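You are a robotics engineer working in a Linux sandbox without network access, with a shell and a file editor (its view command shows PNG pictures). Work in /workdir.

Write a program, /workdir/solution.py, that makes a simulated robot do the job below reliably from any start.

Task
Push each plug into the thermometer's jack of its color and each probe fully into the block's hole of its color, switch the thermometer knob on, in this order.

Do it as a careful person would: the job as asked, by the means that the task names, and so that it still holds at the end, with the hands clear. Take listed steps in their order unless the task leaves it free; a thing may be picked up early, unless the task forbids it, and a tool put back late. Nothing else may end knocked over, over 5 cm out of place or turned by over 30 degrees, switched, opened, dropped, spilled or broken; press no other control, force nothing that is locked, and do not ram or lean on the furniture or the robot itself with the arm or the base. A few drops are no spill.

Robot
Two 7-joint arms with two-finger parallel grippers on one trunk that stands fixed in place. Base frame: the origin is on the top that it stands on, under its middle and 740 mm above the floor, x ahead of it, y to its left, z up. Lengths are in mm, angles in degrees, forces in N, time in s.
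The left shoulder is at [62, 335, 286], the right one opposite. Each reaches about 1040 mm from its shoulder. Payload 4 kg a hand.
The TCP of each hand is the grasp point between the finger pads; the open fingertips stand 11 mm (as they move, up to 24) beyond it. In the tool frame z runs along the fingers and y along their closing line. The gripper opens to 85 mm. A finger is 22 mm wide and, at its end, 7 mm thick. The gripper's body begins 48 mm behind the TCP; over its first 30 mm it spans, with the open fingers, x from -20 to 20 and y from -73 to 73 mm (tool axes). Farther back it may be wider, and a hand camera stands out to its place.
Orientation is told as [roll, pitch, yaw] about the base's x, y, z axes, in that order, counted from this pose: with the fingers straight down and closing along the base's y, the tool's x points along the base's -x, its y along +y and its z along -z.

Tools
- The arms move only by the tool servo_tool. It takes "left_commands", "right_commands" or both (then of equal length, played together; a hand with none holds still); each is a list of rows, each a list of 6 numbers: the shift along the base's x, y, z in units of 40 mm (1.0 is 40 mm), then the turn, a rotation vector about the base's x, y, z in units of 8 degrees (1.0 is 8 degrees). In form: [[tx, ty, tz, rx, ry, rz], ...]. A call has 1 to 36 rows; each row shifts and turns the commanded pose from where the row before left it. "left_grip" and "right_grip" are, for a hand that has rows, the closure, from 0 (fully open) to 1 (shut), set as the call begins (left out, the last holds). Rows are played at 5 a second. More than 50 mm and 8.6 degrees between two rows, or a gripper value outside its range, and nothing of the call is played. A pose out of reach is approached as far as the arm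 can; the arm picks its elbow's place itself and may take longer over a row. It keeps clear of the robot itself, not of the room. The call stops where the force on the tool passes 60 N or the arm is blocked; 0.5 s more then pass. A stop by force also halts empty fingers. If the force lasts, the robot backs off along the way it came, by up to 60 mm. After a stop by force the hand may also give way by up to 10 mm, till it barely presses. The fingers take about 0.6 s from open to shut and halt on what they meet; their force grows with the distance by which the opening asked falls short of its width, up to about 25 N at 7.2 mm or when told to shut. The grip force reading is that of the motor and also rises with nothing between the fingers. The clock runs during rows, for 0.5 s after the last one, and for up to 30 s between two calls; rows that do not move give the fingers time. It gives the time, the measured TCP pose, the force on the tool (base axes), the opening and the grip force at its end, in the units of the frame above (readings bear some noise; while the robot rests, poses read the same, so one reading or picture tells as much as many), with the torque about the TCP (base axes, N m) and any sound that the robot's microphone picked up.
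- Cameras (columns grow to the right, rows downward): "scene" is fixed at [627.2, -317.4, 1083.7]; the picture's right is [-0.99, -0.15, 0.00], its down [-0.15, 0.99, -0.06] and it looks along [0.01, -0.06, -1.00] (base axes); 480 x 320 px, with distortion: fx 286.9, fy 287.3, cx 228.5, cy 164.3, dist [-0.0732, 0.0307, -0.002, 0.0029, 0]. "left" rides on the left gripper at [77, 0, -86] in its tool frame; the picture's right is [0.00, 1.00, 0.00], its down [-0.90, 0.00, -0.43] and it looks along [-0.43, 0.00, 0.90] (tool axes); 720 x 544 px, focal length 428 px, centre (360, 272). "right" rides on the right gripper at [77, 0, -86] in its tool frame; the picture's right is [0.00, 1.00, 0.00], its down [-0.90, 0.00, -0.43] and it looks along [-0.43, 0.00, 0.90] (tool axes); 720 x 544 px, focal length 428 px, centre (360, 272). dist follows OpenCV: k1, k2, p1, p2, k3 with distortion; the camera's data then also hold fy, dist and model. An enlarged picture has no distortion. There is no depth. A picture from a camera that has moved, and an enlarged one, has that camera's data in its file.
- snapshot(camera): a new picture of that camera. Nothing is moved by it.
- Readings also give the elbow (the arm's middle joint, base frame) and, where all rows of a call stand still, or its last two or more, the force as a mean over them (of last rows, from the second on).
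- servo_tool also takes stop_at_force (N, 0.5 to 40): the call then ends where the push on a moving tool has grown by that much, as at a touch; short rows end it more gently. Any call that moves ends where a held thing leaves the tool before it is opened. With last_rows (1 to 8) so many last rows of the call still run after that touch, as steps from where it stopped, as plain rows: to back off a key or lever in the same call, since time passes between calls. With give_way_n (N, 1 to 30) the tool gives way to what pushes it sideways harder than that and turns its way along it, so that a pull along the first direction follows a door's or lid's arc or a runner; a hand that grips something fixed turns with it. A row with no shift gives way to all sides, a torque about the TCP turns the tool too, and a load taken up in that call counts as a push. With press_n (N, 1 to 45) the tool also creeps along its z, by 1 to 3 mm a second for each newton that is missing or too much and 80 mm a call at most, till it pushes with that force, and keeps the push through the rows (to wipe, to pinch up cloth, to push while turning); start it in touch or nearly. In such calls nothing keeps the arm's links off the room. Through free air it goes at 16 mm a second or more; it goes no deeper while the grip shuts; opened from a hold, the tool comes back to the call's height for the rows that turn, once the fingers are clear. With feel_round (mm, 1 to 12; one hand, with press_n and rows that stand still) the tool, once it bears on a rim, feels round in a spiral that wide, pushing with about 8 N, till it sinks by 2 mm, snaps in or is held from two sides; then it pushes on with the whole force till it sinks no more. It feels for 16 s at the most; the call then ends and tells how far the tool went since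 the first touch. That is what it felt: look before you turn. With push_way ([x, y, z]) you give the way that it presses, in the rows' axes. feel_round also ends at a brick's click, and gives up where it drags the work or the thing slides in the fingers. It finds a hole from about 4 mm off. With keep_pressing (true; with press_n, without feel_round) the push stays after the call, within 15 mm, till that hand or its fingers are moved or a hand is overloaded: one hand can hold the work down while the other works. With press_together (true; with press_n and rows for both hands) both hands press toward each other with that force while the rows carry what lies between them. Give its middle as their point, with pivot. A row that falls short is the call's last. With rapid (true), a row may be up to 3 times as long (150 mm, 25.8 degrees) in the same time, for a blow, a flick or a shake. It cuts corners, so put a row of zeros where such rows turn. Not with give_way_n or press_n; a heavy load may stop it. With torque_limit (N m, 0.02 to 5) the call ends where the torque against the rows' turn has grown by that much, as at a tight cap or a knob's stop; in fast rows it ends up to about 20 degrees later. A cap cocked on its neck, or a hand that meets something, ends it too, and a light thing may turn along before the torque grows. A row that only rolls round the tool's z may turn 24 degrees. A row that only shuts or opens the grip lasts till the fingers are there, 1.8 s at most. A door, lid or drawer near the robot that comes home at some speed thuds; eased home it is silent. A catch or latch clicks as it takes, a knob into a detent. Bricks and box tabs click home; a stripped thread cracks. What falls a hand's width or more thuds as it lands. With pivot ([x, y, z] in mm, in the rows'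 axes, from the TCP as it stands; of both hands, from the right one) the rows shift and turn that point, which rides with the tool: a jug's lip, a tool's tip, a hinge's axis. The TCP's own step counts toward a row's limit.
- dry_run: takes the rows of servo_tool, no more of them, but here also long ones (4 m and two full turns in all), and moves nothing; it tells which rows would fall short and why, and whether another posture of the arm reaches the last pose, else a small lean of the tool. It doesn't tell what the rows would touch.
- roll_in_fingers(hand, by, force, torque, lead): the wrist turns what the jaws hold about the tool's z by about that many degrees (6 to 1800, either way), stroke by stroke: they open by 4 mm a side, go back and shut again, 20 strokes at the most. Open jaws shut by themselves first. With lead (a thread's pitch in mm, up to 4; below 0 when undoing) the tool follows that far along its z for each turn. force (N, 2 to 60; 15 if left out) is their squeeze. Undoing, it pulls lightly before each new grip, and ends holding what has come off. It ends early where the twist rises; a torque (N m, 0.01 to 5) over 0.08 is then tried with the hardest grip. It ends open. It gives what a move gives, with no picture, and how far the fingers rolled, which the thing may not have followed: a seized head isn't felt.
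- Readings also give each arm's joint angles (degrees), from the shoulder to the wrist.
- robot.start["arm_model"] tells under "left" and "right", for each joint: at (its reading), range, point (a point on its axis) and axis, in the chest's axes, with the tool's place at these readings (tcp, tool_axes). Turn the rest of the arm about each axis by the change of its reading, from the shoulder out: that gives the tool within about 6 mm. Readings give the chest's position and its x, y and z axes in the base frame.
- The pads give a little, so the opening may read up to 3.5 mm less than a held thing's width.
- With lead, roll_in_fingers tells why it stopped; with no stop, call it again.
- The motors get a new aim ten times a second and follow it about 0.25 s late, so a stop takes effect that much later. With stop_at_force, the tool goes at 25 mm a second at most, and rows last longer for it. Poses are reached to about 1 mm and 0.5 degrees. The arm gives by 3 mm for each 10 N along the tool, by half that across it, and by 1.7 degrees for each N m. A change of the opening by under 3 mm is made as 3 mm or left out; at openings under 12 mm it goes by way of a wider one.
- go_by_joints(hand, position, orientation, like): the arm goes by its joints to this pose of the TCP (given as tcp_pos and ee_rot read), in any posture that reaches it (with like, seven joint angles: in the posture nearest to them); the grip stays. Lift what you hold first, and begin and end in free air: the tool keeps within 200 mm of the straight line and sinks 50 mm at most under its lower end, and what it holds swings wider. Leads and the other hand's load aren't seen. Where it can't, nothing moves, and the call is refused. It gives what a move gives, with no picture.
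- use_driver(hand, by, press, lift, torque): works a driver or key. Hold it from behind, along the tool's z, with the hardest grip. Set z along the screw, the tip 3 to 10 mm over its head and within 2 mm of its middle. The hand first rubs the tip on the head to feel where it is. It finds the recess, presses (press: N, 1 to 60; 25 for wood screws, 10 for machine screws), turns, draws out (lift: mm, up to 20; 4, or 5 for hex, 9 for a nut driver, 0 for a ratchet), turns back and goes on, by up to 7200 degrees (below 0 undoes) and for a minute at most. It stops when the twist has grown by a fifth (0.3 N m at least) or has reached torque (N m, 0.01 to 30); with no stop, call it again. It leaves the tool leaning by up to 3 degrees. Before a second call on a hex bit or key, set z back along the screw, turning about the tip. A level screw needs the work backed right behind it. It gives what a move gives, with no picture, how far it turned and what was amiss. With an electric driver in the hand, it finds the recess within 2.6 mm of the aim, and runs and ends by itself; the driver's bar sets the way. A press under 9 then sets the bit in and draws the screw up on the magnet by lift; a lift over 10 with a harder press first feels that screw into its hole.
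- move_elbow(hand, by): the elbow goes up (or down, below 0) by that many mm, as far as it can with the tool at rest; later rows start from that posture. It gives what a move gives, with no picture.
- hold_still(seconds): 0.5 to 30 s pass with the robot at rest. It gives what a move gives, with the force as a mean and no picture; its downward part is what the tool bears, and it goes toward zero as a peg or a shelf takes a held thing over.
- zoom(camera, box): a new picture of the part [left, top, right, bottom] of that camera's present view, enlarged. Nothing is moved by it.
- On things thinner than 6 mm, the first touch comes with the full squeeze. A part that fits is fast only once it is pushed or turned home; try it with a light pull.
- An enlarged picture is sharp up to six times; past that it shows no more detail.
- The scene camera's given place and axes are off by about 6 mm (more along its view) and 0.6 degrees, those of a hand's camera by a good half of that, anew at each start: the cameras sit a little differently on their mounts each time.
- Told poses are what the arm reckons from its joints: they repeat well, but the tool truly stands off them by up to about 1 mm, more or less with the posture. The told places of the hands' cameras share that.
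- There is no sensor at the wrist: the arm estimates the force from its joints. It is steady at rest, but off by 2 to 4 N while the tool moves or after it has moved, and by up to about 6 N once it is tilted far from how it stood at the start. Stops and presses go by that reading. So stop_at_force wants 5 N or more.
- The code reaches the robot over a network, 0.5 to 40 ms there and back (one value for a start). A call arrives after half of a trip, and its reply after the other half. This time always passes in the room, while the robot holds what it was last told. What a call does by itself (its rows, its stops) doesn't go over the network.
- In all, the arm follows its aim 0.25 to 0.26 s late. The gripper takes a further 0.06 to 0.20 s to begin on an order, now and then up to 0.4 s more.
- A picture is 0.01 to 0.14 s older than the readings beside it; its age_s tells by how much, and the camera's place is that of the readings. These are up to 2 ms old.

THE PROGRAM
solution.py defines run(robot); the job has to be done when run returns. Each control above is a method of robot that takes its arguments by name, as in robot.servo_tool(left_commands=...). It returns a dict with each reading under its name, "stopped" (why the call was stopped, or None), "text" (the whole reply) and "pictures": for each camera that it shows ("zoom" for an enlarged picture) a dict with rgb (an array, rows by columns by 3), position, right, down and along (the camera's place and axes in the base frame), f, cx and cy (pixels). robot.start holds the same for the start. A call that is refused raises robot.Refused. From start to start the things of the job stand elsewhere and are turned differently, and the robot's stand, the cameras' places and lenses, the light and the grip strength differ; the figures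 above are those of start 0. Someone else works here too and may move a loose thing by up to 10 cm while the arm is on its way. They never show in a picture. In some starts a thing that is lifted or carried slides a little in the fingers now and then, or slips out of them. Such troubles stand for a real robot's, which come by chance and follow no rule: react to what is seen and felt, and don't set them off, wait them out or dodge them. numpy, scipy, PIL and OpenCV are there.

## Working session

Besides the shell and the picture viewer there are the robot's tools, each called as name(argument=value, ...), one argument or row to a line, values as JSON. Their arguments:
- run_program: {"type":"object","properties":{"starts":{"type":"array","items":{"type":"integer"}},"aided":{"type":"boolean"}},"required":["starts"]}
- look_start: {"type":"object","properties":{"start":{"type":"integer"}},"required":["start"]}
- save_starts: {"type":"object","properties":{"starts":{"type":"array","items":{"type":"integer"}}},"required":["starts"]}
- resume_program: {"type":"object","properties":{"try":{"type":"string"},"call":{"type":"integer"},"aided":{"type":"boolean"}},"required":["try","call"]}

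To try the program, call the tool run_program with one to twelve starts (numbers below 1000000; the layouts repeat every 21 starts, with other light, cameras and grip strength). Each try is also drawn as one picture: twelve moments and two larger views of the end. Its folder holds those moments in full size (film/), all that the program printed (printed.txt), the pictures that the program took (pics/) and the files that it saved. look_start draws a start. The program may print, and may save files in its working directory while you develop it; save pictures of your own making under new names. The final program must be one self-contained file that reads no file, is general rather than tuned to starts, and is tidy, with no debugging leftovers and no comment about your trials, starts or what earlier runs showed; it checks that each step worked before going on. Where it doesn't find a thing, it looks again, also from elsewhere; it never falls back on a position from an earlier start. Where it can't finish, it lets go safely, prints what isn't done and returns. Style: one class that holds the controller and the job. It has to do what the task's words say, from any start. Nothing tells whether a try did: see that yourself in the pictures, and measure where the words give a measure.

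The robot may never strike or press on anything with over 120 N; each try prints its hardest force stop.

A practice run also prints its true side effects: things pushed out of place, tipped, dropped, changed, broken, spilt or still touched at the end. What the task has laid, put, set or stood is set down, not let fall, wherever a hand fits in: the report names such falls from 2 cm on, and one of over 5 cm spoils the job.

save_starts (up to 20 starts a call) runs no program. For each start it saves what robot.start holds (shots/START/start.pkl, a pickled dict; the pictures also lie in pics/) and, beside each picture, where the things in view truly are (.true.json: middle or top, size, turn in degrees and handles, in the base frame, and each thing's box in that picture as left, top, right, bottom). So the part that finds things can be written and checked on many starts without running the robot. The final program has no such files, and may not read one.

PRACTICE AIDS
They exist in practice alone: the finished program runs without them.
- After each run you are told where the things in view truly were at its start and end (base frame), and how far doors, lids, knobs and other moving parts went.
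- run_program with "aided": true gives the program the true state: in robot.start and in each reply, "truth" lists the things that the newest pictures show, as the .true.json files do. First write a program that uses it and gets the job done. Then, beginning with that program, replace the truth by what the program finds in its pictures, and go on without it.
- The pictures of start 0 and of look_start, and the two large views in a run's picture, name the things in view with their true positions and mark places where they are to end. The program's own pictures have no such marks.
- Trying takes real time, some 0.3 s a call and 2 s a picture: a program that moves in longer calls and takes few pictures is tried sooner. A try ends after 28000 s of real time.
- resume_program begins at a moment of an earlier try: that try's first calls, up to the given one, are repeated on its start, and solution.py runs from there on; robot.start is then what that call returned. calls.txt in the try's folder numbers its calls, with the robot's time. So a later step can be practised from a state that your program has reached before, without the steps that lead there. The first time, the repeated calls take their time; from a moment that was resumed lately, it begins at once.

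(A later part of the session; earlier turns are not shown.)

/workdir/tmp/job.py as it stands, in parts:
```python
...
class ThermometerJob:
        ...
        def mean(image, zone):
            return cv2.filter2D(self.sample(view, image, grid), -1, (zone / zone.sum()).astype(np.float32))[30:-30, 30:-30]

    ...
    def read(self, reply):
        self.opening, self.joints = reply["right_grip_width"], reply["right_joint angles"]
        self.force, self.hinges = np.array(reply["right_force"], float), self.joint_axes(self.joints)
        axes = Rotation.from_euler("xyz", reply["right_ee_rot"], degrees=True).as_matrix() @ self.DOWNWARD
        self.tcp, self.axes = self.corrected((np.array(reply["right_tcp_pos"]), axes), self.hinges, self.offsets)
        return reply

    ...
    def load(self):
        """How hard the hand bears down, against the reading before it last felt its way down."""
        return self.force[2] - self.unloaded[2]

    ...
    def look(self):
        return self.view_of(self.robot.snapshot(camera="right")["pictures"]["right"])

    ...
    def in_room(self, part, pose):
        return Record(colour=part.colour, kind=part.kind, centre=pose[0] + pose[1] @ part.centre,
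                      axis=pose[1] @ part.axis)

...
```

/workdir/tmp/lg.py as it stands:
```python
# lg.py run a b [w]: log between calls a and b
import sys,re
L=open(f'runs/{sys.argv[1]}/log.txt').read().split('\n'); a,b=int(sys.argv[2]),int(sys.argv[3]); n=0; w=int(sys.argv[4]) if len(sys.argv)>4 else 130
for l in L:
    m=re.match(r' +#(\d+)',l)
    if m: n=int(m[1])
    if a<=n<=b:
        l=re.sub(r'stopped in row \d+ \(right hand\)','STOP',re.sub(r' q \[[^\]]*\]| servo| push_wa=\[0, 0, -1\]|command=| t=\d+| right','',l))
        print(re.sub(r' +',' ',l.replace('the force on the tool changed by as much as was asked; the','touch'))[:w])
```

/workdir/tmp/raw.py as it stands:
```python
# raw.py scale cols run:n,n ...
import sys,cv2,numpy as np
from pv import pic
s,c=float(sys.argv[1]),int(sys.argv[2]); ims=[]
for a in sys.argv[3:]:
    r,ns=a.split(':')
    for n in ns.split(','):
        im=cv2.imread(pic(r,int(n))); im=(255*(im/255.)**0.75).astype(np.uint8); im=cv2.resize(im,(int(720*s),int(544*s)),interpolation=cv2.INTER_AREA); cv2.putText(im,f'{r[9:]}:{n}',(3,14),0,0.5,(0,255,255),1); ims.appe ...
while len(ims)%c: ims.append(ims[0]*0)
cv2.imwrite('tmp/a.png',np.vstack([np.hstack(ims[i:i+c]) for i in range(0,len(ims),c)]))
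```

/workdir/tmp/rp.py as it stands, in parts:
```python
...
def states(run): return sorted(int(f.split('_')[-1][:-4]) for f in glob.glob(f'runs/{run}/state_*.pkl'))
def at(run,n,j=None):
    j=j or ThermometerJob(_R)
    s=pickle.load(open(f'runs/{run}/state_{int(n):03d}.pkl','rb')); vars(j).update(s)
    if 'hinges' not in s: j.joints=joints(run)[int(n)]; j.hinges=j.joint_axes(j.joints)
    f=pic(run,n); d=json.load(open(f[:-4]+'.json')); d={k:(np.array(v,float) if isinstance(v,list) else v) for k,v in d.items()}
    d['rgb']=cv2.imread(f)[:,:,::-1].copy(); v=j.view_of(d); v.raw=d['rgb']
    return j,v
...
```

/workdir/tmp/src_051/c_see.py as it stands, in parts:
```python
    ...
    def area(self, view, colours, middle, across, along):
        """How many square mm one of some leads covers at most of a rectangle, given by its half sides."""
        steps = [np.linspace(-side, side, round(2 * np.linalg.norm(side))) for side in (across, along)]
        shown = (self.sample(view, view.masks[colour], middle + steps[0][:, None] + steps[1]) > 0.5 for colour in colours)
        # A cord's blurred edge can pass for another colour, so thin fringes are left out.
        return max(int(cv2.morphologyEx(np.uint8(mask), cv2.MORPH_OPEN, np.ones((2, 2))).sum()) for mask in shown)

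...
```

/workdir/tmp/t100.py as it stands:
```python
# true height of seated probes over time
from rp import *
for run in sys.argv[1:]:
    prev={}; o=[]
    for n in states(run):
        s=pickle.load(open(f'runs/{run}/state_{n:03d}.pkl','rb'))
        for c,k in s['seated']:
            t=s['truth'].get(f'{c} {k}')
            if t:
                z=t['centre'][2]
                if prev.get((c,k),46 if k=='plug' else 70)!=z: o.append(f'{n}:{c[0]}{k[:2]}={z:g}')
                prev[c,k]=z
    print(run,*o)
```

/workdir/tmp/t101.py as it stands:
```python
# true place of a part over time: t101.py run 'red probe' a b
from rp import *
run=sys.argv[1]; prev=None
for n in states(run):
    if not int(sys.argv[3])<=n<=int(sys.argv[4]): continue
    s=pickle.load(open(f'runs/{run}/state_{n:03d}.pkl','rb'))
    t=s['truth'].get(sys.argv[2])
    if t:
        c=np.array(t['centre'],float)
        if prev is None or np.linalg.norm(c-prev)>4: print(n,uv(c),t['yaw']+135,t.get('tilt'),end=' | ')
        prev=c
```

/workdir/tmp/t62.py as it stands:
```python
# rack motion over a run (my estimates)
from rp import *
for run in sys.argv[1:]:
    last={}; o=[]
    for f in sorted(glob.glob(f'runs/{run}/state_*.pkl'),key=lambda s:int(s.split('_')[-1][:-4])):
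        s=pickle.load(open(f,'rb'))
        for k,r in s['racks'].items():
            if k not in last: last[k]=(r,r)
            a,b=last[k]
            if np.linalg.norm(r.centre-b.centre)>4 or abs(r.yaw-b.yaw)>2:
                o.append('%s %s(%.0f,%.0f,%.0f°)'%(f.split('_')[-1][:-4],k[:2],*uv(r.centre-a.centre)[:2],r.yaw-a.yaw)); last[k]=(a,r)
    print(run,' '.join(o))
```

View /workdir/tmp/a.png

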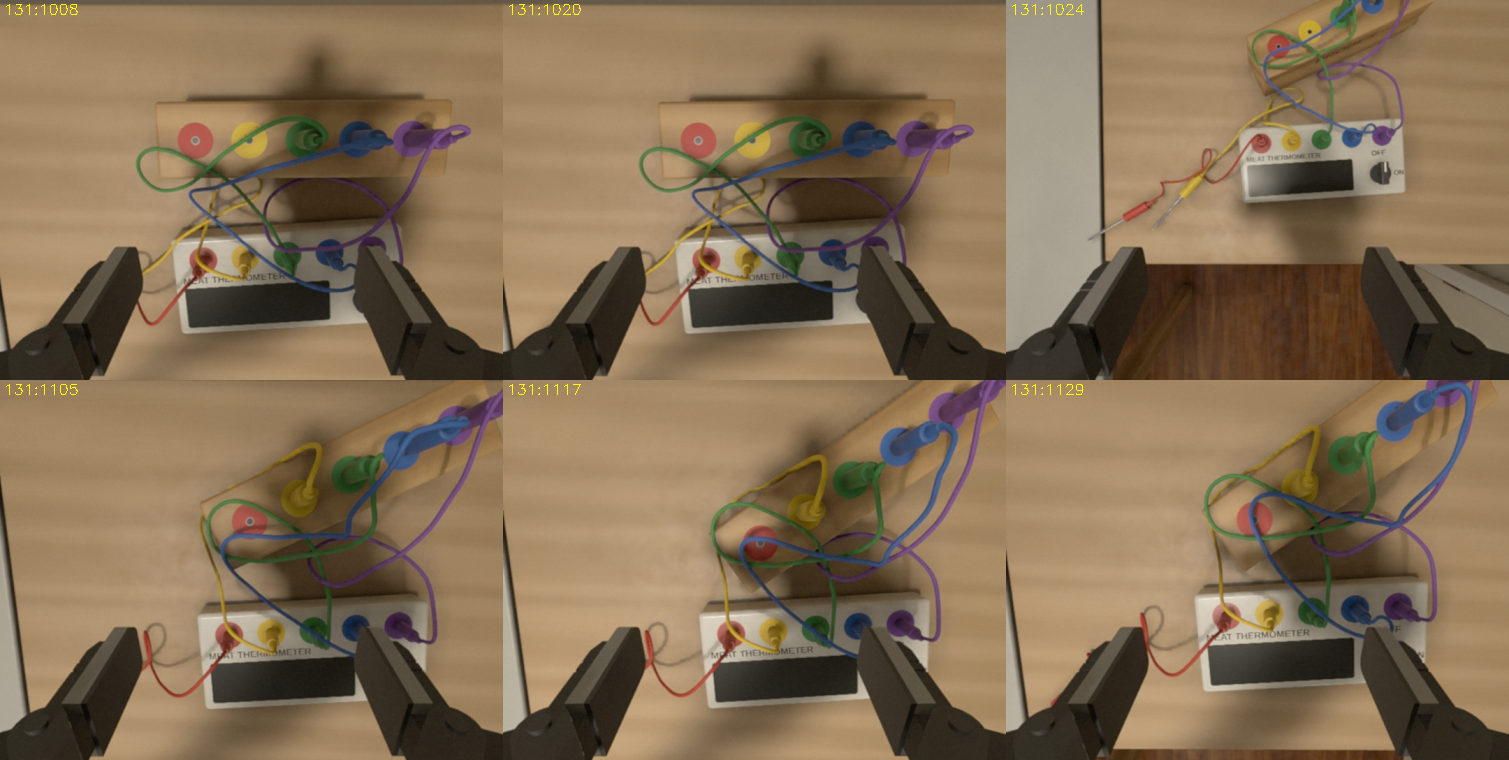

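```bash
cd /workdir && export PYTHONPATH=$PYTHONPATH:tmp && python tmp/t62.py $(cd runs; ls -d 040_* 041_* 042_* 044_*) | cut -c1-200; cat > tmp/t121.py <<'E'
import re,glob,sys
for f in sorted(glob.glob('runs/0[34]*_start*/log.txt')):
    L=open(f).read().split('\n')
    for i,l in enumerate(L):
        if l.startswith('> turn_part'):
            for k in range(i+1,min(i+14,len(L)-2)):
                if 'press_n' in L[k] and 'grip' in L[k+1] and 'F [' in L[k+2]:
                    z=[float(re.search(r'F \[([^]]*)\]',L[k+d])[1].split()[2]) for d in (1,2)]
                    print('%.1f'%(z[1]-z[0]), f[5:-8]+':'+L[k+2].split()[0] if z[1]-z[0]<-2.5 else '',end=' '); break
E
python tmp/t121.py
```

```text
040_start100 222 pl(4,1,-0°)
040_start101 628 pr(-2,-9,1°) 804 pr(-1,-5,-1°)
040_start103 782 pl(4,0,-3°)
040_start104 019 pl(-4,-2,-1°) 019 pr(-3,-3,-0°) 263 pl(-6,-3,-3°) 370 pl(-5,-7,-4°) 558 pl(114,-22,-17°) 686 pl(-69,-22,8°) 764 pl(-66,-17,5°)
040_start121 017 pr(-1,-6,-1°) 460 pl(-2,-3,-0°)
040_start86 016 pl(6,-1,1°) 016 pr(5,1,0°) 175 pl(7,1,3°) 396 pl(12,-2,3°) 568 pl(8,1,3°) 875 pl(10,6,0°)
040_start87 021 pr(-3,-3,1°) 026 pl(-4,-2,-1°) 527 pl(57,-0,-18°) 592 pr(-29,18,11°) 710 pr(-126,-14,7°) 712 pl(-12,29,-9°)
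040_start89 025 pl(-6,-0,0°) 025 pr(-6,1,1°) 805 pl(-6,3,-3°)
040_start93 770 pl(5,1,-2°)
040_start96 015 pr(43,-1,0°)
040_start98 732 pl(1,3,-3°)
040_start99 190 pl(-2,-4,1°) 219 pl(-6,-2,2°) 978 pl(-3,3,-2°)
041_start0 015 pl(-5,1,0°)
041_start1 
041_start10 124 pl(7,-19,-11°)
041_start3 025 pl(4,2,1°) 025 pr(4,3,1°)
041_start4 017 pl(-3,-4,-0°) 022 pr(-2,-4,0°) 106 pl(3,-18,-7°) 173 pl(-0,-8,-3°)
041_start6 019 pl(-8,-1,1°) 019 pr(-9,-2,1°) 187 pl(-14,-22,11°)
041_start7 018 pr(3,3,-1°)
041_start8 
042_start100 094 pl(-3,-2,2°) 227 pl(-1,-6,3°) 897 pl(2,-5,0°)
042_start101 318 pl(6,-1,-1°) 658 pr(2,-3,4°) 670 pr(2,-7,7°) 783 pr(6,-13,13°) 867 pr(10,-15,12°) 1129 pl(11,1,-3°)
042_start104 019 pl(-4,-2,-1°) 024 pr(-2,-4,-0°) 192 pl(-7,-3,-4°) 1036 pl(-3,-0,-7°)
042_start115 018 pl(-6,-4,-1°) 018 pr(-7,-6,-1°) 664 pr(-5,-5,4°) 678 pr(-5,-5,7°) 1016 pl(-5,-1,-4°)
042_start116 019 pl(-3,-4,-0°) 019 pr(-2,-5,-0°) 434 pl(-6,-7,0°) 1018 pl(-2,-2,-3°)
042_start118 373 pl(-5,-3,2°) 731 pr(-4,-1,4°)
042_start121 015 pr(-0,-6,-1°) 139 pl(-2,-4,-1°) 933 pl(0,-2,-4°)
042_start123 019 pl(-6,-1,0°) 019 pr(-6,-1,-1°) 285 pl(-7,-5,2°) 333 pr(-13,1,-1°) 863 pl(-4,0,-1°)
042_start87 017 pl(-4,-3,0°) 017 pr(-5,-3,-0°) 077 pl(-7,-5,1°) 787 pl(-6,-1,-1°)
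042_start93 284 pl(3,-3,0°) 756 pr(64,-63,37°) 774 pl(113,-29,17°)
042_start96 017 pl(-1,4,-1°) 017 pr(0,4,-0°) 832 pl(1,5,-5°)
042_start99 124 pl(-1,-4,1°)
044_start126 723 pr(-2,-1,2°) 905 pr(1,2,2°) 1102 pr(1,3,6°) 1339 pl(0,2,-3°)
044_start127 025 pr(-5,-1,-1°) 039 pl(-4,1,-0°) 360 pr(-6,0,2°) 854 pl(-3,4,-3°)
044_start128 018 pl(5,-3,-0°) 018 pr(4,-4,0°) 090 pl(10,-7,-2°) 828 pl(12,-5,-5°)
044_start130 025 pl(0,5,-1°) 025 pr(0,4,0°) 135 pl(-5,2,0°) 771 pl(-3,6,-4°)
044_start131 015 pl(5,2,0°) 015 pr(6,3,1°) 1024 pr(15,30,26°) 1129 pr(15,25,36°) 1227 pl(10,4,-3°)
044_start132 021 pr(-3,3,-1°) 768 pl(-1,5,-2°)
044_start133 551 pr(4,-1,-2°) 793 pl(4,0,-3°)
044_start134 015 pl(-4,2,1°) 015 pr(-6,1,0°) 674 pl(-4,-2,3°) 800 pl(-4,3,-0°)
044_start139 015 pl(-5,-3,1°) 015 pr(-5,-4,1°) 314 pl(-21,-6,2°) 910 pl(-17,-3,-2°)
044_start140 409 pl(0,2,3°)
044_start141 276 pl(-6,-1,-1°) 812 pl(-6,1,-3°) 1085 pl(-3,4,-6°)
044_start145 023 pl(4,5,-0°) 023 pr(3,5,2°) 829 pl(6,5,-4°)
-1.1  -1.0  1.2  -1.4  -0.6  -1.4  -0.1  -0.8  -0.9  -0.8  -1.5  -0.2  -1.5  -1.3  2.1  0.6  -1.8  -1.5  -0.8  -1.3  -2.6 042_start116:#866 -0.2  -1.8  0.1  0.9  -3.4 042_start121:#797 -2.8 042_start121:#809 -1.5  -1.6  1.3  0.6  -1.3  -0.9  -0.2  -0.7  -0.9  -0.2  -0.8  -1.1  -0.3  -1.4  -2.8 044_start126:#1186 -0.2  -1.7  -1.7  -1.6  -0.3  -0.6  -1.4  -0.5  -1.1  -7.3 044_start131:#1017 -0.4  0.5  0.2  -1.1  1.7  0.0  -1.6  -1.1  -1.0  -1.7  -1.2  -0.8  -1.4  -1.7  -1.6  -3.6 044_start141:#947 -0.8  -3.0 044_start145:#631 
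```

```bash
cd /workdir && export PYTHONPATH=$PYTHONPATH:tmp && python tmp/ev2.py 044_start130 044_start134 | grep -E '!!|^0' -A1 | cut -c1-300; python tmp/t101.py 044_start131 'blue plug' 360 760; python tmp/t100.py 044_start126 | cut -c1-600
```

```text
044_start130 
27 purple plug 46 seat feel snap out=0 felt=0.0 
--
595 yellow probe 599 turn(green,80) 626 seat 627 !! seat it slipped from the fingers 
627 yellow probe 645 seat arch1 pt=-0.8,-1.2 snap out=0 out=-0.5 felt=0.1 
--
044_start134 
18 purple plug 39 lay(725,53,135) 54 seat snap out=-0.5 felt=0.1 
--
328 blue plug 338 examine 342 tow 342 lift_clear 367 !! lay_down there is no free spot to lay it down 368 lay(784,53,-15) 
371 blue plug 398 seat snap out=-0.5 felt=-0.0 
363 [1101.   234.1    6. ] 155.0 90 | 388 [1104.5  234.8   48. ] 184.0 91 | 397 [775.7  34.6  10. ] 139.0 71 | 635 [778.5  38.9   9. ] 122.0 73 | 736 [773.6  41.   24. ] 149.0 21 | 751 [837.9  36.1   6. ] 159.0 90 | 044_start126 551:ppr=91 571:ppr=113 618:ppr=70 672:ppr=89 692:ppr=109 702:ppr=107 815:ppr=70 869:ppr=89 889:ppr=106 941:ppr=70 1069:bpr=90 1089:bpr=113 1142:bpr=70
```

```bash
cd /workdir && export PYTHONPATH=$PYTHONPATH:tmp && cat tmp/t112.py; for r in $(cd runs; ls -d 042_* 044_*); do echo -n "$r "; python tmp/ev2.py $r | grep -oE '^[0-9]+ [a-z]+ (plug|probe)|felt=[-0-9.]+' | awk '/plug|probe/{k=substr($2,1,1) substr($3,2,1)} /felt/{sub("felt=","");printf "%s:%s ",k,$0}'; echo; done
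```

```text
from rp import *
rows=[]
for run in sys.argv[1:]:
    L=open(f'runs/{run}/log.txt').read().split('\n'); S=states(run); cur=None; n=0
    for l in L:
        m=re.match(r' +#(\d+)',l)
        if m: n=int(m[1])
        m=re.match(r'> push_on_end \(\((\w+),(\w+)\),(\d+)',l)
        if m: cur=m.groups()
        m=re.match(r'< push_on_end (\S+)',l)
        if m and cur and cur[2]=='9' and m[1]!='None':
            nx=[s for s in S if s>n]
            if not nx: continue
            t=pickle.load(open(f'runs/{run}/state_{nx[0]:03d}.pkl','rb'))['truth'].get(cur[0]+' '+cur[1])
            if t: rows.append((cur[1],float(m[1]),t['centre'][2],run,n,cur[0]))
for kind,z0 in (('plug',46),('probe',70)):
    R=[r for r in rows if r[0]==kind]; f=np.array([r[1] for r in R]); z=np.array([r[2] for r in R])-z0
    print(kind,len(R),'home felt pct',np.percentile(f[z<0.7],[0,1,10,50,90,99,100]).round(2))
    for r in sorted(R,key=lambda r:r[1]):
        if r[1]>0.75 and r[1]<3 or r[2]-z0>0.6 and r[1]<3: print('  %.2f z=%.1f'%(r[1],r[2]-z0),*r[3:])
042_start100 pl:0.0 gl:-0.0 yl:-0.1 rl:0.2 bl:0.2 gr:0.1 pr:0.2 br:0.5 yr:0.9 yr:0.4 rr:1.3 gr:0.3 pr:0.4 
042_start101 pl:0.4 gl:-0.1 yl:-0.3 rl:-0.3 pl:0.7 bl:0.0 gr:0.1 pr:3.2 pr:2.9 pr:2.9 pr:3.6 pr:3.3 pr:3.1 pr:0.9 br:0.5 yr:0.4 rr:0.2 gr:0.5 gl:0.3 
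042_start104 pl:-0.0 gl:0.0 yl:-0.0 rl:-0.2 bl:0.0 gr:-0.2 pr:0.4 br:0.2 yr:-0.3 yr:-0.2 gr:0.4 pr:2.3 pr:1.3 pr:0.4 rr:-0.2 
042_start115 pl:-0.0 gl:-0.3 yl:-0.2 rl:-0.2 bl:-0.1 gr:0.2 pr:0.4 br:2.5 br:3.2 br:2.6 br:3.4 br:0.3 yr:0.0 rr:0.2 pr:0.1 gr:2.1 gr:1.0 gr:2.1 gr:0.3 
042_start116 pl:7.1 pl:6.1 pl:1.2 pl:0.2 gl:-0.0 yl:0.2 rl:-0.3 bl:0.1 gr:-0.5 pr:2.7 pr:3.1 pr:3.1 pr:0.3 br:0.1 yr:0.0 rr:0.0 gr:0.4 pr:2.4 pr:1.4 pr:0.4 
042_start118 pl:0.7 gl:0.3 yl:0.1 rl:0.3 bl:-0.0 gr:0.3 pr:1.0 pr:0.5 br:3.5 br:3.1 br:3.7 br:3.7 br:0.2 rr:0.1 gr:2.2 gr:2.9 gr:1.1 
042_start121 pl:-0.0 gl:0.3 yl:0.1 rl:0.2 bl:0.1 gr:0.0 pr:0.2 br:0.2 yr:0.3 rr:0.4 gr:0.2 pr:0.0 
042_start123 pl:0.0 gl:-0.1 yl:-0.1 rl:-0.1 bl:0.2 gr:0.3 pr:0.1 br:0.0 yr:0.6 rr:-0.0 gr:0.6 yr:-0.1 
042_start87 pl:0.0 gl:-0.1 yl:-0.0 rl:0.1 bl:0.1 gr:0.5 pr:0.2 br:0.3 yr:0.5 rr:0.4 gr:-0.1 pr:1.7 pr:0.4 pr:-0.2 
042_start93 pl:-0.2 gl:-0.3 yl:-0.0 rl:0.0 bl:-0.2 gr:0.2 pr:-0.1 br:0.1 yr:-0.2 rr:0.0 gr:0.4 pr:2.9 pr:3.3 pr:-0.0 
042_start96 pl:-0.0 gl:0.2 yl:0.4 rl:0.4 bl:0.2 gr:0.3 pr:0.5 br:0.4 yr:0.1 rr:0.9 rr:0.2 gr:0.3 pr:0.3 
042_start99 pl:0.0 gl:-0.0 yl:-0.2 
044_start126 pl:0.6 gl:0.4 yl:0.7 rl:0.3 bl:0.5 gr:0.7 pr:1.2 pr:1.9 pr:1.1 pr:1.4 pr:2.1 pr:1.2 pr:1.2 pr:1.9 pr:1.1 pr:1.3 pr:2.2 pr:0.9 br:1.1 br:1.9 br:1.2 br:1.1 br:1.6 br:0.8 yr:0.6 rr:0.8 
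044_start127 pl:-0.6 gl:-0.8 yl:-0.1 rl:-0.4 bl:-0.4 gr:-0.2 pr:-0.0 pr:-0.4 br:-0.2 yr:0.1 rr:0.3 
044_start128 pl:-0.7 gl:-0.4 yl:-0.4 rl:-0.3 bl:-0.4 gr:-0.1 pr:-0.1 br:-0.1 yr:0.2 rr:0.7 rr:0.4 
044_start130 pl:0.0 gl:-0.3 yl:-0.5 rl:-0.4 bl:-0.1 gr:-0.0 pr:0.5 br:-0.2 yr:0.1 rr:-0.0 
044_start131 pl:0.2 gl:0.3 yl:0.0 rl:0.3 bl:0.3 gr:0.2 pr:0.4 br:0.3 yr:1.5 yr:0.7 rr:0.5 
044_start132 pl:0.5 gl:0.4 yl:0.5 rl:0.3 bl:0.4 gr:0.9 pr:0.7 br:1.1 br:1.0 yr:0.7 rr:0.9 
044_start133 pl:0.4 gl:0.6 yl:0.4 rl:0.6 bl:0.9 gr:0.9 pr:0.9 br:0.7 yr:0.5 rr:0.6 
044_start134 pl:0.1 gl:-0.1 yl:-0.1 rl:0.0 bl:-0.0 gr:0.0 pr:-0.0 br:0.2 yr:-0.0 rr:0.5 
044_start139 pl:-0.0 gl:-0.0 yl:-0.2 rl:-0.2 bl:-0.1 gr:2.5 gr:2.0 gr:2.4 gr:0.1 pr:-0.0 br:0.1 yr:0.4 rr:-0.2 
044_start140 pl:-0.1 gl:-0.1 yl:-0.0 rl:0.2 bl:0.1 gr:-0.0 pr:0.5 pr:0.0 br:0.1 rr:0.0 
044_start141 pl:0.3 gl:0.4 yl:0.3 rl:0.7 bl:0.6 bl:0.6 gr:0.5 pr:0.4 br:0.5 rr:0.4 yr:0.3 
044_start145 pl:-0.2 gl:0.2 yl:0.3 rl:0.5 bl:0.1 gr:0.5 pr:0.5 br:0.2 yr:0.7 rr:0.4 
```

```bash
cd /workdir && export PYTHONPATH=$PYTHONPATH:tmp && python tmp/lg.py 044_start131 386 500 150 | grep -E 'snapshot|^[<>!]' | tr '\n' '|' | sed 's/snapshot//g; s/> go_home ()|//g' | cut -c1-2600; echo; python tmp/lg.py 044_start130 612 628 150 | grep -v truth | cut -c1-120; python tmp/raw.py 0.7 3 044_start131:388,397,423,427,489 044_start130:626
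```

```text
 #388 |< snagged False|> lay_down ()|> let_go (<blue plug c=[769.3 51.1 6. ] hd=0 sl=0>)|> inspect ((blue,plug))| #397 |> sweep (((blue,plug)))| #399 | #401 | #403 | #405 | #408 | #410 |> sweep (((blue,plug)),3)| #412 | #414 | #416 | #418 | #421 | #423 |> examine ((blue,plug),<blue probe c=[768.8 41.3 7. ] hd=143 sl=-0 m=0.39>,<view 412>)| #425 | #427 |< examine None|> examine ((blue,plug),<blue probe c=[760.7 46.7 7. ] hd=-29 sl=-0 m=0.52>,<view 423>)| #429 | #431 |< examine None|< inspect (None,None)|> tow ((blue,plug))|> lift_clear (blue)|> sweep (((blue,probe)),2)| #433 | #435 | #437 | #439 | #442 | #444 |> inspect ((blue,probe))|> sweep (((blue,probe)))| #446 | #448 | #450 | #452 | #455 | #457 |> sweep (((blue,probe)))| #459 | #461 | #463 | #465 | #468 | #470 |> sweep (((blue,probe)),3)| #472 | #474 | #476 | #478 | #481 | #483 |> examine ((blue,probe),<blue probe c=[768.6 41.6 7. ] hd=144 sl=-0 m=0.40>,<view 472>)| #485 | #487 |< examine <blue probe c=[769.8 41.4 7. ] hd=145 sl=0 m=0.44>| #489 |< inspect (<blue probe c=[769.8 41.4 7. ] hd=145 sl=0 m=0.44>,<view 489>)|< choose_grip <grip 0 0 -9 r0 cost 11>|> hover (<blue probe c=[769.8 41.4 7. ] hd=145 sl=0 m=0.44>,<view 489>,<grip 0 0 -9 r0 cost 11>)| #492 |< hover <blue probe c=[769.2 41.3 7.1] hd=144 sl=0 m=0.47>|> pick (<blue probe c=[769.2 41.3 7.1] hd=144 sl=0 m=0.47>,<grip 0 0 -9 r0 cost -1>)|!! pick the fingers did not close on it alone|> install ((blue,plug))|> clear_socket ((blue,plug))|

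 #612 3 grip=0.0 [644.2 261.1 215.3] F [3.2 0.7 0.2] w 85.0 
> sweep (((yellow,probe)))
 #613 9 [608.2 92.6 345.2] F [ 0.3 2.3 -1. ] w 85.0 
 #614 snapshot
loose (<red probe c=[579.2 44.2 7. ] hd=28 sl=-0 m=0.07>,<yellow probe c=[539.2 43.2 7. ] hd=28 sl=0 m=0.11>)
< entangled False
> inspect ((yellow,probe))
 #615 11 [537.8 -28.7 144.7] F [2. 0.7 0.1] w 85.0 
 #616 snapshot
< inspect (<yellow probe c=[539.1 42.7 7. ] hd=27 sl=-0 m=0.10>,<view 616>)
< choose_grip <grip 33 0 0 r0 cost 36>
< choose_grip None
> hover (<yellow probe c=[539.1 42.7 7. ] hd=27 sl=-0 m=0.10>,<view 616>,<grip 33 0 0 r0 cost 36>)
 #617 3 grip=0.47 [538.2 -28.4 144.6] F [1.8 0.2 1.4] w 45.2 
 #618 20 [543.6 45.8 80.8] F [-0.6 -1.4 -0.2] w 45.2 
 #619 snapshot
< hover <yellow probe c=[539.2 42.9 6.9] hd=27 sl=0 m=0.17>
> pick (<yellow probe c=[539.2 42.9 6.9] hd=27 sl=0 m=0.17>,<grip 33 0 0 r0 cost -1>)
 #620 3 grip=0.71 [543.6 45.8 81.1] F [-0.6 -1.4 -0.2] w 25.4 
 #621 3 [543.6 45.2 42. ] F [0.1 0.8 1.1] w 25.4 
 #622 7 stop_at=6 [543.8 45.8 33.1] F [2.8 1.7 1.7] w 25.4 STOP: touch 
 #623 1 [543.8 45.8 33.4] F [2.8 1.6 0.6] w 25.4 
 #624 4 grip=1.0 [543.8 45.9 33.6] F [3.1 1.1 0.1] w 12.5 
 #625 4 [544.3 45.7 78.6] F [ 2.4 1.8 -0.3] w 12.5 
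 #626 snapshot
< snagged False
> seat ()
 #627 23 [586.2 84.4 206.3] F [-0.2 -1.1 0.3] w 0.0 STOP: the held thing left the tool; the commanded pose is now th
!! seat it slipped from the fingers
> install ((yellow,probe))
> clear_socket ((yellow,probe))
 #628 3 grip=0.0 [586.3 84.6 206.3] F [ 0. -1.3 -0.2] w 85.0 
```

View /workdir/tmp/a.png

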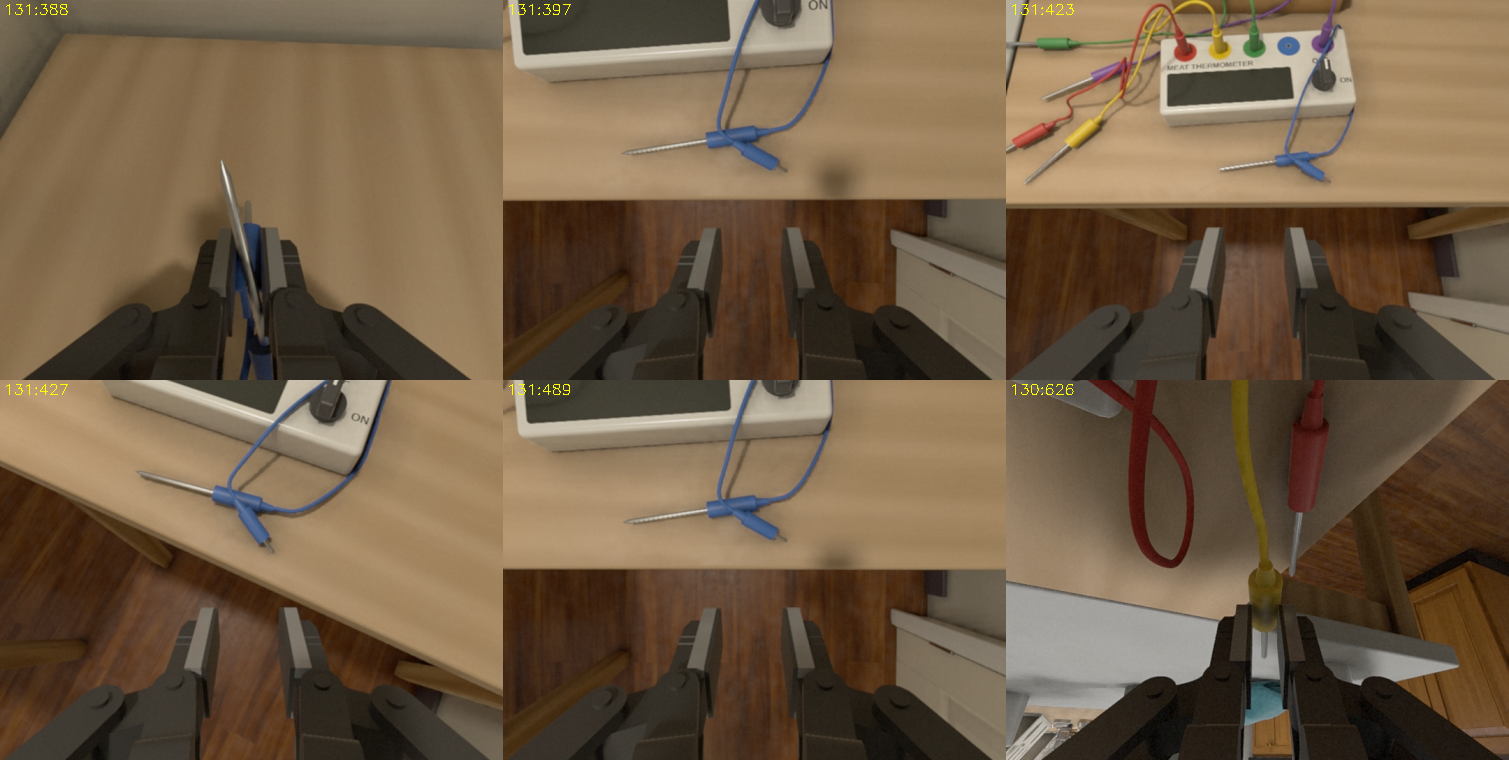

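```bash
cd /workdir && export PYTHONPATH=$PYTHONPATH:tmp && cat > tmp/t122.py <<'E'
import re,glob,sys,numpy as np
rows=[]
for f in sorted(glob.glob('runs/0[34]*_start*/log.txt')):
    if int(f[5:8])<36: continue
    L=open(f).read().split('\n')
    for i,l in enumerate(L):
        m=re.match(r'> pick \(<(\w+) (\w+) c=\[([^]]*)\].*<grip (\S+) (\S+) (\S+) r(\S+)',l)
        if not m: continue
        slide=float(m[6]); half=14 if m[2]=='plug' else 20
        if abs(slide)>half: continue
        ks=[k for k in range(i+1,min(i+12,len(L))) if 'grip=1.0' in L[k]]
        if not ks: continue
        k=ks[0]; w=float(re.search(r' w (\S+)',L[k])[1]); touch=any('touch' in x for x in L[i:k])
        nxt=''
        for x in L[k:k+90]:
            if x.startswith('!!'): nxt=x[:60]; break
            if x.startswith(('> pick','> let_go','> let_stand')): break
        z=float(re.search(r'\[([^]]*)\]',L[k])[1].split()[2])
        rows.append((m[2],w-(12 if m[2]=='plug' else 14),touch,f[5:-8],L[k].split()[0],m[4],m[5],slide,z,nxt))
for kind in('plug','probe'):
    R=[r for r in rows if r[0]==kind]; print(kind,len(R),np.percentile([r[1] for r in R],[1,5,25,50,75,95,99]).round(2),'touch',np.mean([r[2] for r in R]).round(2))
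    for r in sorted(R,key=lambda r:r[1]):
        if (r[1]<-0.95 if kind=='probe' else r[1]<-0.65) and r[1]>-3 or r[-1] and r[1]>-3: print('  %.1f'%r[1],*r[2:])
E
python tmp/t122.py
```

```text
plug 601 [-0.5 -0.5 -0.2  0.   0.   0.2  0.4] touch 0.0
  -1.2 False 040_start86 #286 0 0 0.0 29.3 
  -0.8 False 038_start82 #99 23 0 3.0 32.5 !! seat it slipped from the fingers
  -0.5 False 036_start50 #1313 33 0 6.0 27.0 !! push_on_end the hand does not get where it is sent
  -0.5 False 038_start79 #176 28 0 6.0 26.9 !! touch_top its tip does not meet the socket
  -0.5 False 038_start79 #246 33 0 3.0 63.8 !! seat it slipped from the fingers
  -0.1 False 036_start62 #212 33 0 6.0 30.6 !! seat the hand does not get where it is sent
  -0.1 False 040_start86 #53 33 0 6.0 25.9 !! push_on_end it did not stay in its socket
  0.0 False 036_start47 #1348 33 20 3.0 32.2 !! seat the hand cannot come to its socket
  0.0 False 036_start47 #1406 33 0 3.0 30.6 !! push_on_end the hand does not get where it is sent
  1.7 False 042_start99 #342 -20 0 6.0 63.5 !! pick the fingers did not close on it alone
  1.7 False 042_start99 #380 -20 0 -6.0 68.4 !! pick the fingers did not close on it alone
  16.4 False 042_start123 #342 -55 -50 0.0 22.4 !! pick the fingers did not close on it alone
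  16.4 False 042_start123 #361 -55 -50 0.0 22.7 !! pick the fingers did not close on it alone
  16.5 False 038_start59 #329 -55 -50 0.0 22.2 !! pick the fingers did not close on it alone
probe 502 [-13.97  -0.9   -0.8   -0.55  -0.4   -0.3   -0.3 ] touch 0.0
  -2.2 False 044_start131 #497 0 0 -9.0 31.3 !! pick the fingers did not close on it alone
  -1.5 False 044_start130 #624 33 0 0.0 33.6 !! seat it slipped from the fingers
  -1.3 False 040_start87 #678 23 0 12.0 85.0 !! seat the hand cannot come to its socket
  -1.2 False 037_start67 #832 33 0 -7.0 33.2 !! seat it slipped from the fingers
  -0.7 False 037_start75 #1194 33 0 7.0 26.0 !! touch_top its tip does not meet the socket
  -0.5 False 036_start52 #345 -35 165 0.0 26.1 !! lay_down the hand does not get where it is sent
  -0.5 False 040_start104 #674 23 -20 -7.0 66.3 !! seat it slipped from the fingers
  -0.4 False 044_start134 #357 -45 -50 0.0 24.8 !! lay_down there is no free spot to lay it down
  -0.3 False 036_start62 #476 33 0 7.0 27.2 !! draw_out it slipped from the fingers
  -0.3 False 037_start75 #494 33 0 7.0 26.8 !! touch_top its tip does not meet the socket
  -0.3 False 037_start75 #533 33 0 7.0 26.1 !! touch_top its tip does not meet the socket
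  -0.3 False 037_start75 #1151 33 20 7.0 26.0 !! touch_top its tip does not meet the socket
  2.9 False 037_start66 #463 33 0 7.0 27.1 !! pick the fingers did not close on it alone
```

```bash
cd /workdir && export PYTHONPATH=$PYTHONPATH:tmp && sed -n '/def area/,/def crosses/p' src/c_see.py; cat > tmp/t123.py <<'E'
from rp import *
rows=[]
for run in sorted(r.split('/')[1] for r in glob.glob('runs/0[34]*_start*') if int(r[5:8])>=38):
    L=open(f'runs/{run}/log.txt').read().split('\n'); S=states(run)
    for i,l in enumerate(L):
        if not l.startswith('< snagged'): continue
        n=int(re.match(r' +#(\d+)',[x for x in L[i-3:i] if 'snapshot' in x][-1])[1])
        if n not in S: continue
        s=pickle.load(open(f'runs/{run}/state_{n:03d}.pkl','rb'))
        if not s['held'] or s['held'].kind!='probe': continue
        try: j,v=at(run,n)
        except Exception as e: continue
        part=j.in_room(j.held,(j.tcp,j.axes)); oth=j.COLOURS.keys()-{part.colour}
        a=[j.area(v,oth,part.centre-m*part.axis,w*j.axes[:,1],h*part.axis) for m,w,h in((55,1.5,35),(105,3,15),(135,3,15))]
        # last known places of other probes before, and later
        def places(ns):
            P={}
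            for k in ns:
                t=pickle.load(open(f'runs/{run}/state_{k:03d}.pkl','rb'))['truth']
                for c in oth:
                    if c+' probe' in t: P[c]=np.array(t[c+' probe']['centre'])
            return P
        k=S.index(n); before=places(S[max(0,k-5):k]); after=places(S[k+1:k+4][::-1])
        d={c:np.linalg.norm(after[c]-before[c]) for c in before if c in after}
        worst=max(d,key=d.get) if d else None
        rows.append((run,n,part.colour,*np.round(a),worst,round(d.get(worst,0))))
pickle.dump(rows,open('tmp/t123.pkl','wb'))
print(len(rows))
for r in rows:
    if r[3]>6 or r[4]>12 or r[-1]>45: print(*r)
E
python tmp/t123.py
```

```text
    def area(self, view, colours, middle, across, along):
        """How many square mm one of some leads covers at most of a rectangle, given by its half sides."""
        steps = [np.linspace(-side, side, round(2 * np.linalg.norm(side))) for side in (across, along)]
        shown = (self.sample(view, view.masks[colour], middle + steps[0][:, None] + steps[1]) > 0.5 for colour in colours)
        # A cord's blurred edge can pass for another colour, so thin fringes are left out.
        return max(int(cv2.morphologyEx(np.uint8(mask), cv2.MORPH_OPEN, np.ones((2, 2))).sum()) for mask in shown)

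    def crosses(self, view, colour, others, middle):Traceback (most recent call last):
  File "/workdir/tmp/t123.py", line 7, in <module>
    n=int(re.match(r' +#(\d+)',[x for x in L[i-3:i] if 'snapshot' in x][-1])[1])
                               ~~~~~~~~~~~~~~~~~~~~~~~~~~~~~~~~~~~~~~~~^^^^
IndexError: list index out of range
```

```bash
cd /workdir && export PYTHONPATH=$PYTHONPATH:tmp && sed -i "s/        n=int(re.match(r' +#(\\\\d+)',\[x for x in L\[i-3:i\] if 'snapshot' in x\]\[-1\])\[1\])/        sn=[x for x in L[i-6:i] if 'snapshot' in x]\n        if not sn: continue\n        n=int(re.match(r' +#(\\\\d+)',sn[-1])[1])/" tmp/t123.py && python tmp/t123.py
```

```text
233
042_start100 172 yellow 0 0 0 red 91
042_start100 571 purple 0 0 0 yellow 51
042_start100 801 red 17 0 0 yellow 0
042_start101 355 red 0 0 0 yellow 88
042_start104 724 red 45 0 0 yellow 0
042_start104 754 red 38 0 0 yellow 0
042_start104 842 red 57 0 0 yellow 0
042_start115 488 purple 0 0 0 yellow 63
042_start118 476 purple 0 0 0 red 48
042_start121 161 yellow 0 0 0 red 88
042_start123 550 purple 0 0 0 red 487
042_start87 415 green 0 0 0 red 64
042_start99 147 yellow 0 0 0 red 110
044_start126 472 purple 0 0 0 yellow 56
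044_start127 755 red 9 0 24 yellow 0
044_start128 166 yellow 0 0 0 red 73
044_start130 494 purple 0 0 0 yellow 57
044_start131 1144 red 0 15 12 yellow 0
044_start132 701 red 4 169 165 yellow 0
044_start134 446 blue 16 0 0 red 1
044_start134 469 green 0 0 0 yellow 46
044_start140 298 red 40 6 75 yellow 256
044_start141 146 yellow 0 0 0 red 140
044_start141 872 red 0 53 168 yellow 0
044_start145 541 purple 0 55 90 yellow 1
044_start145 556 purple 45 126 79 yellow 0
```

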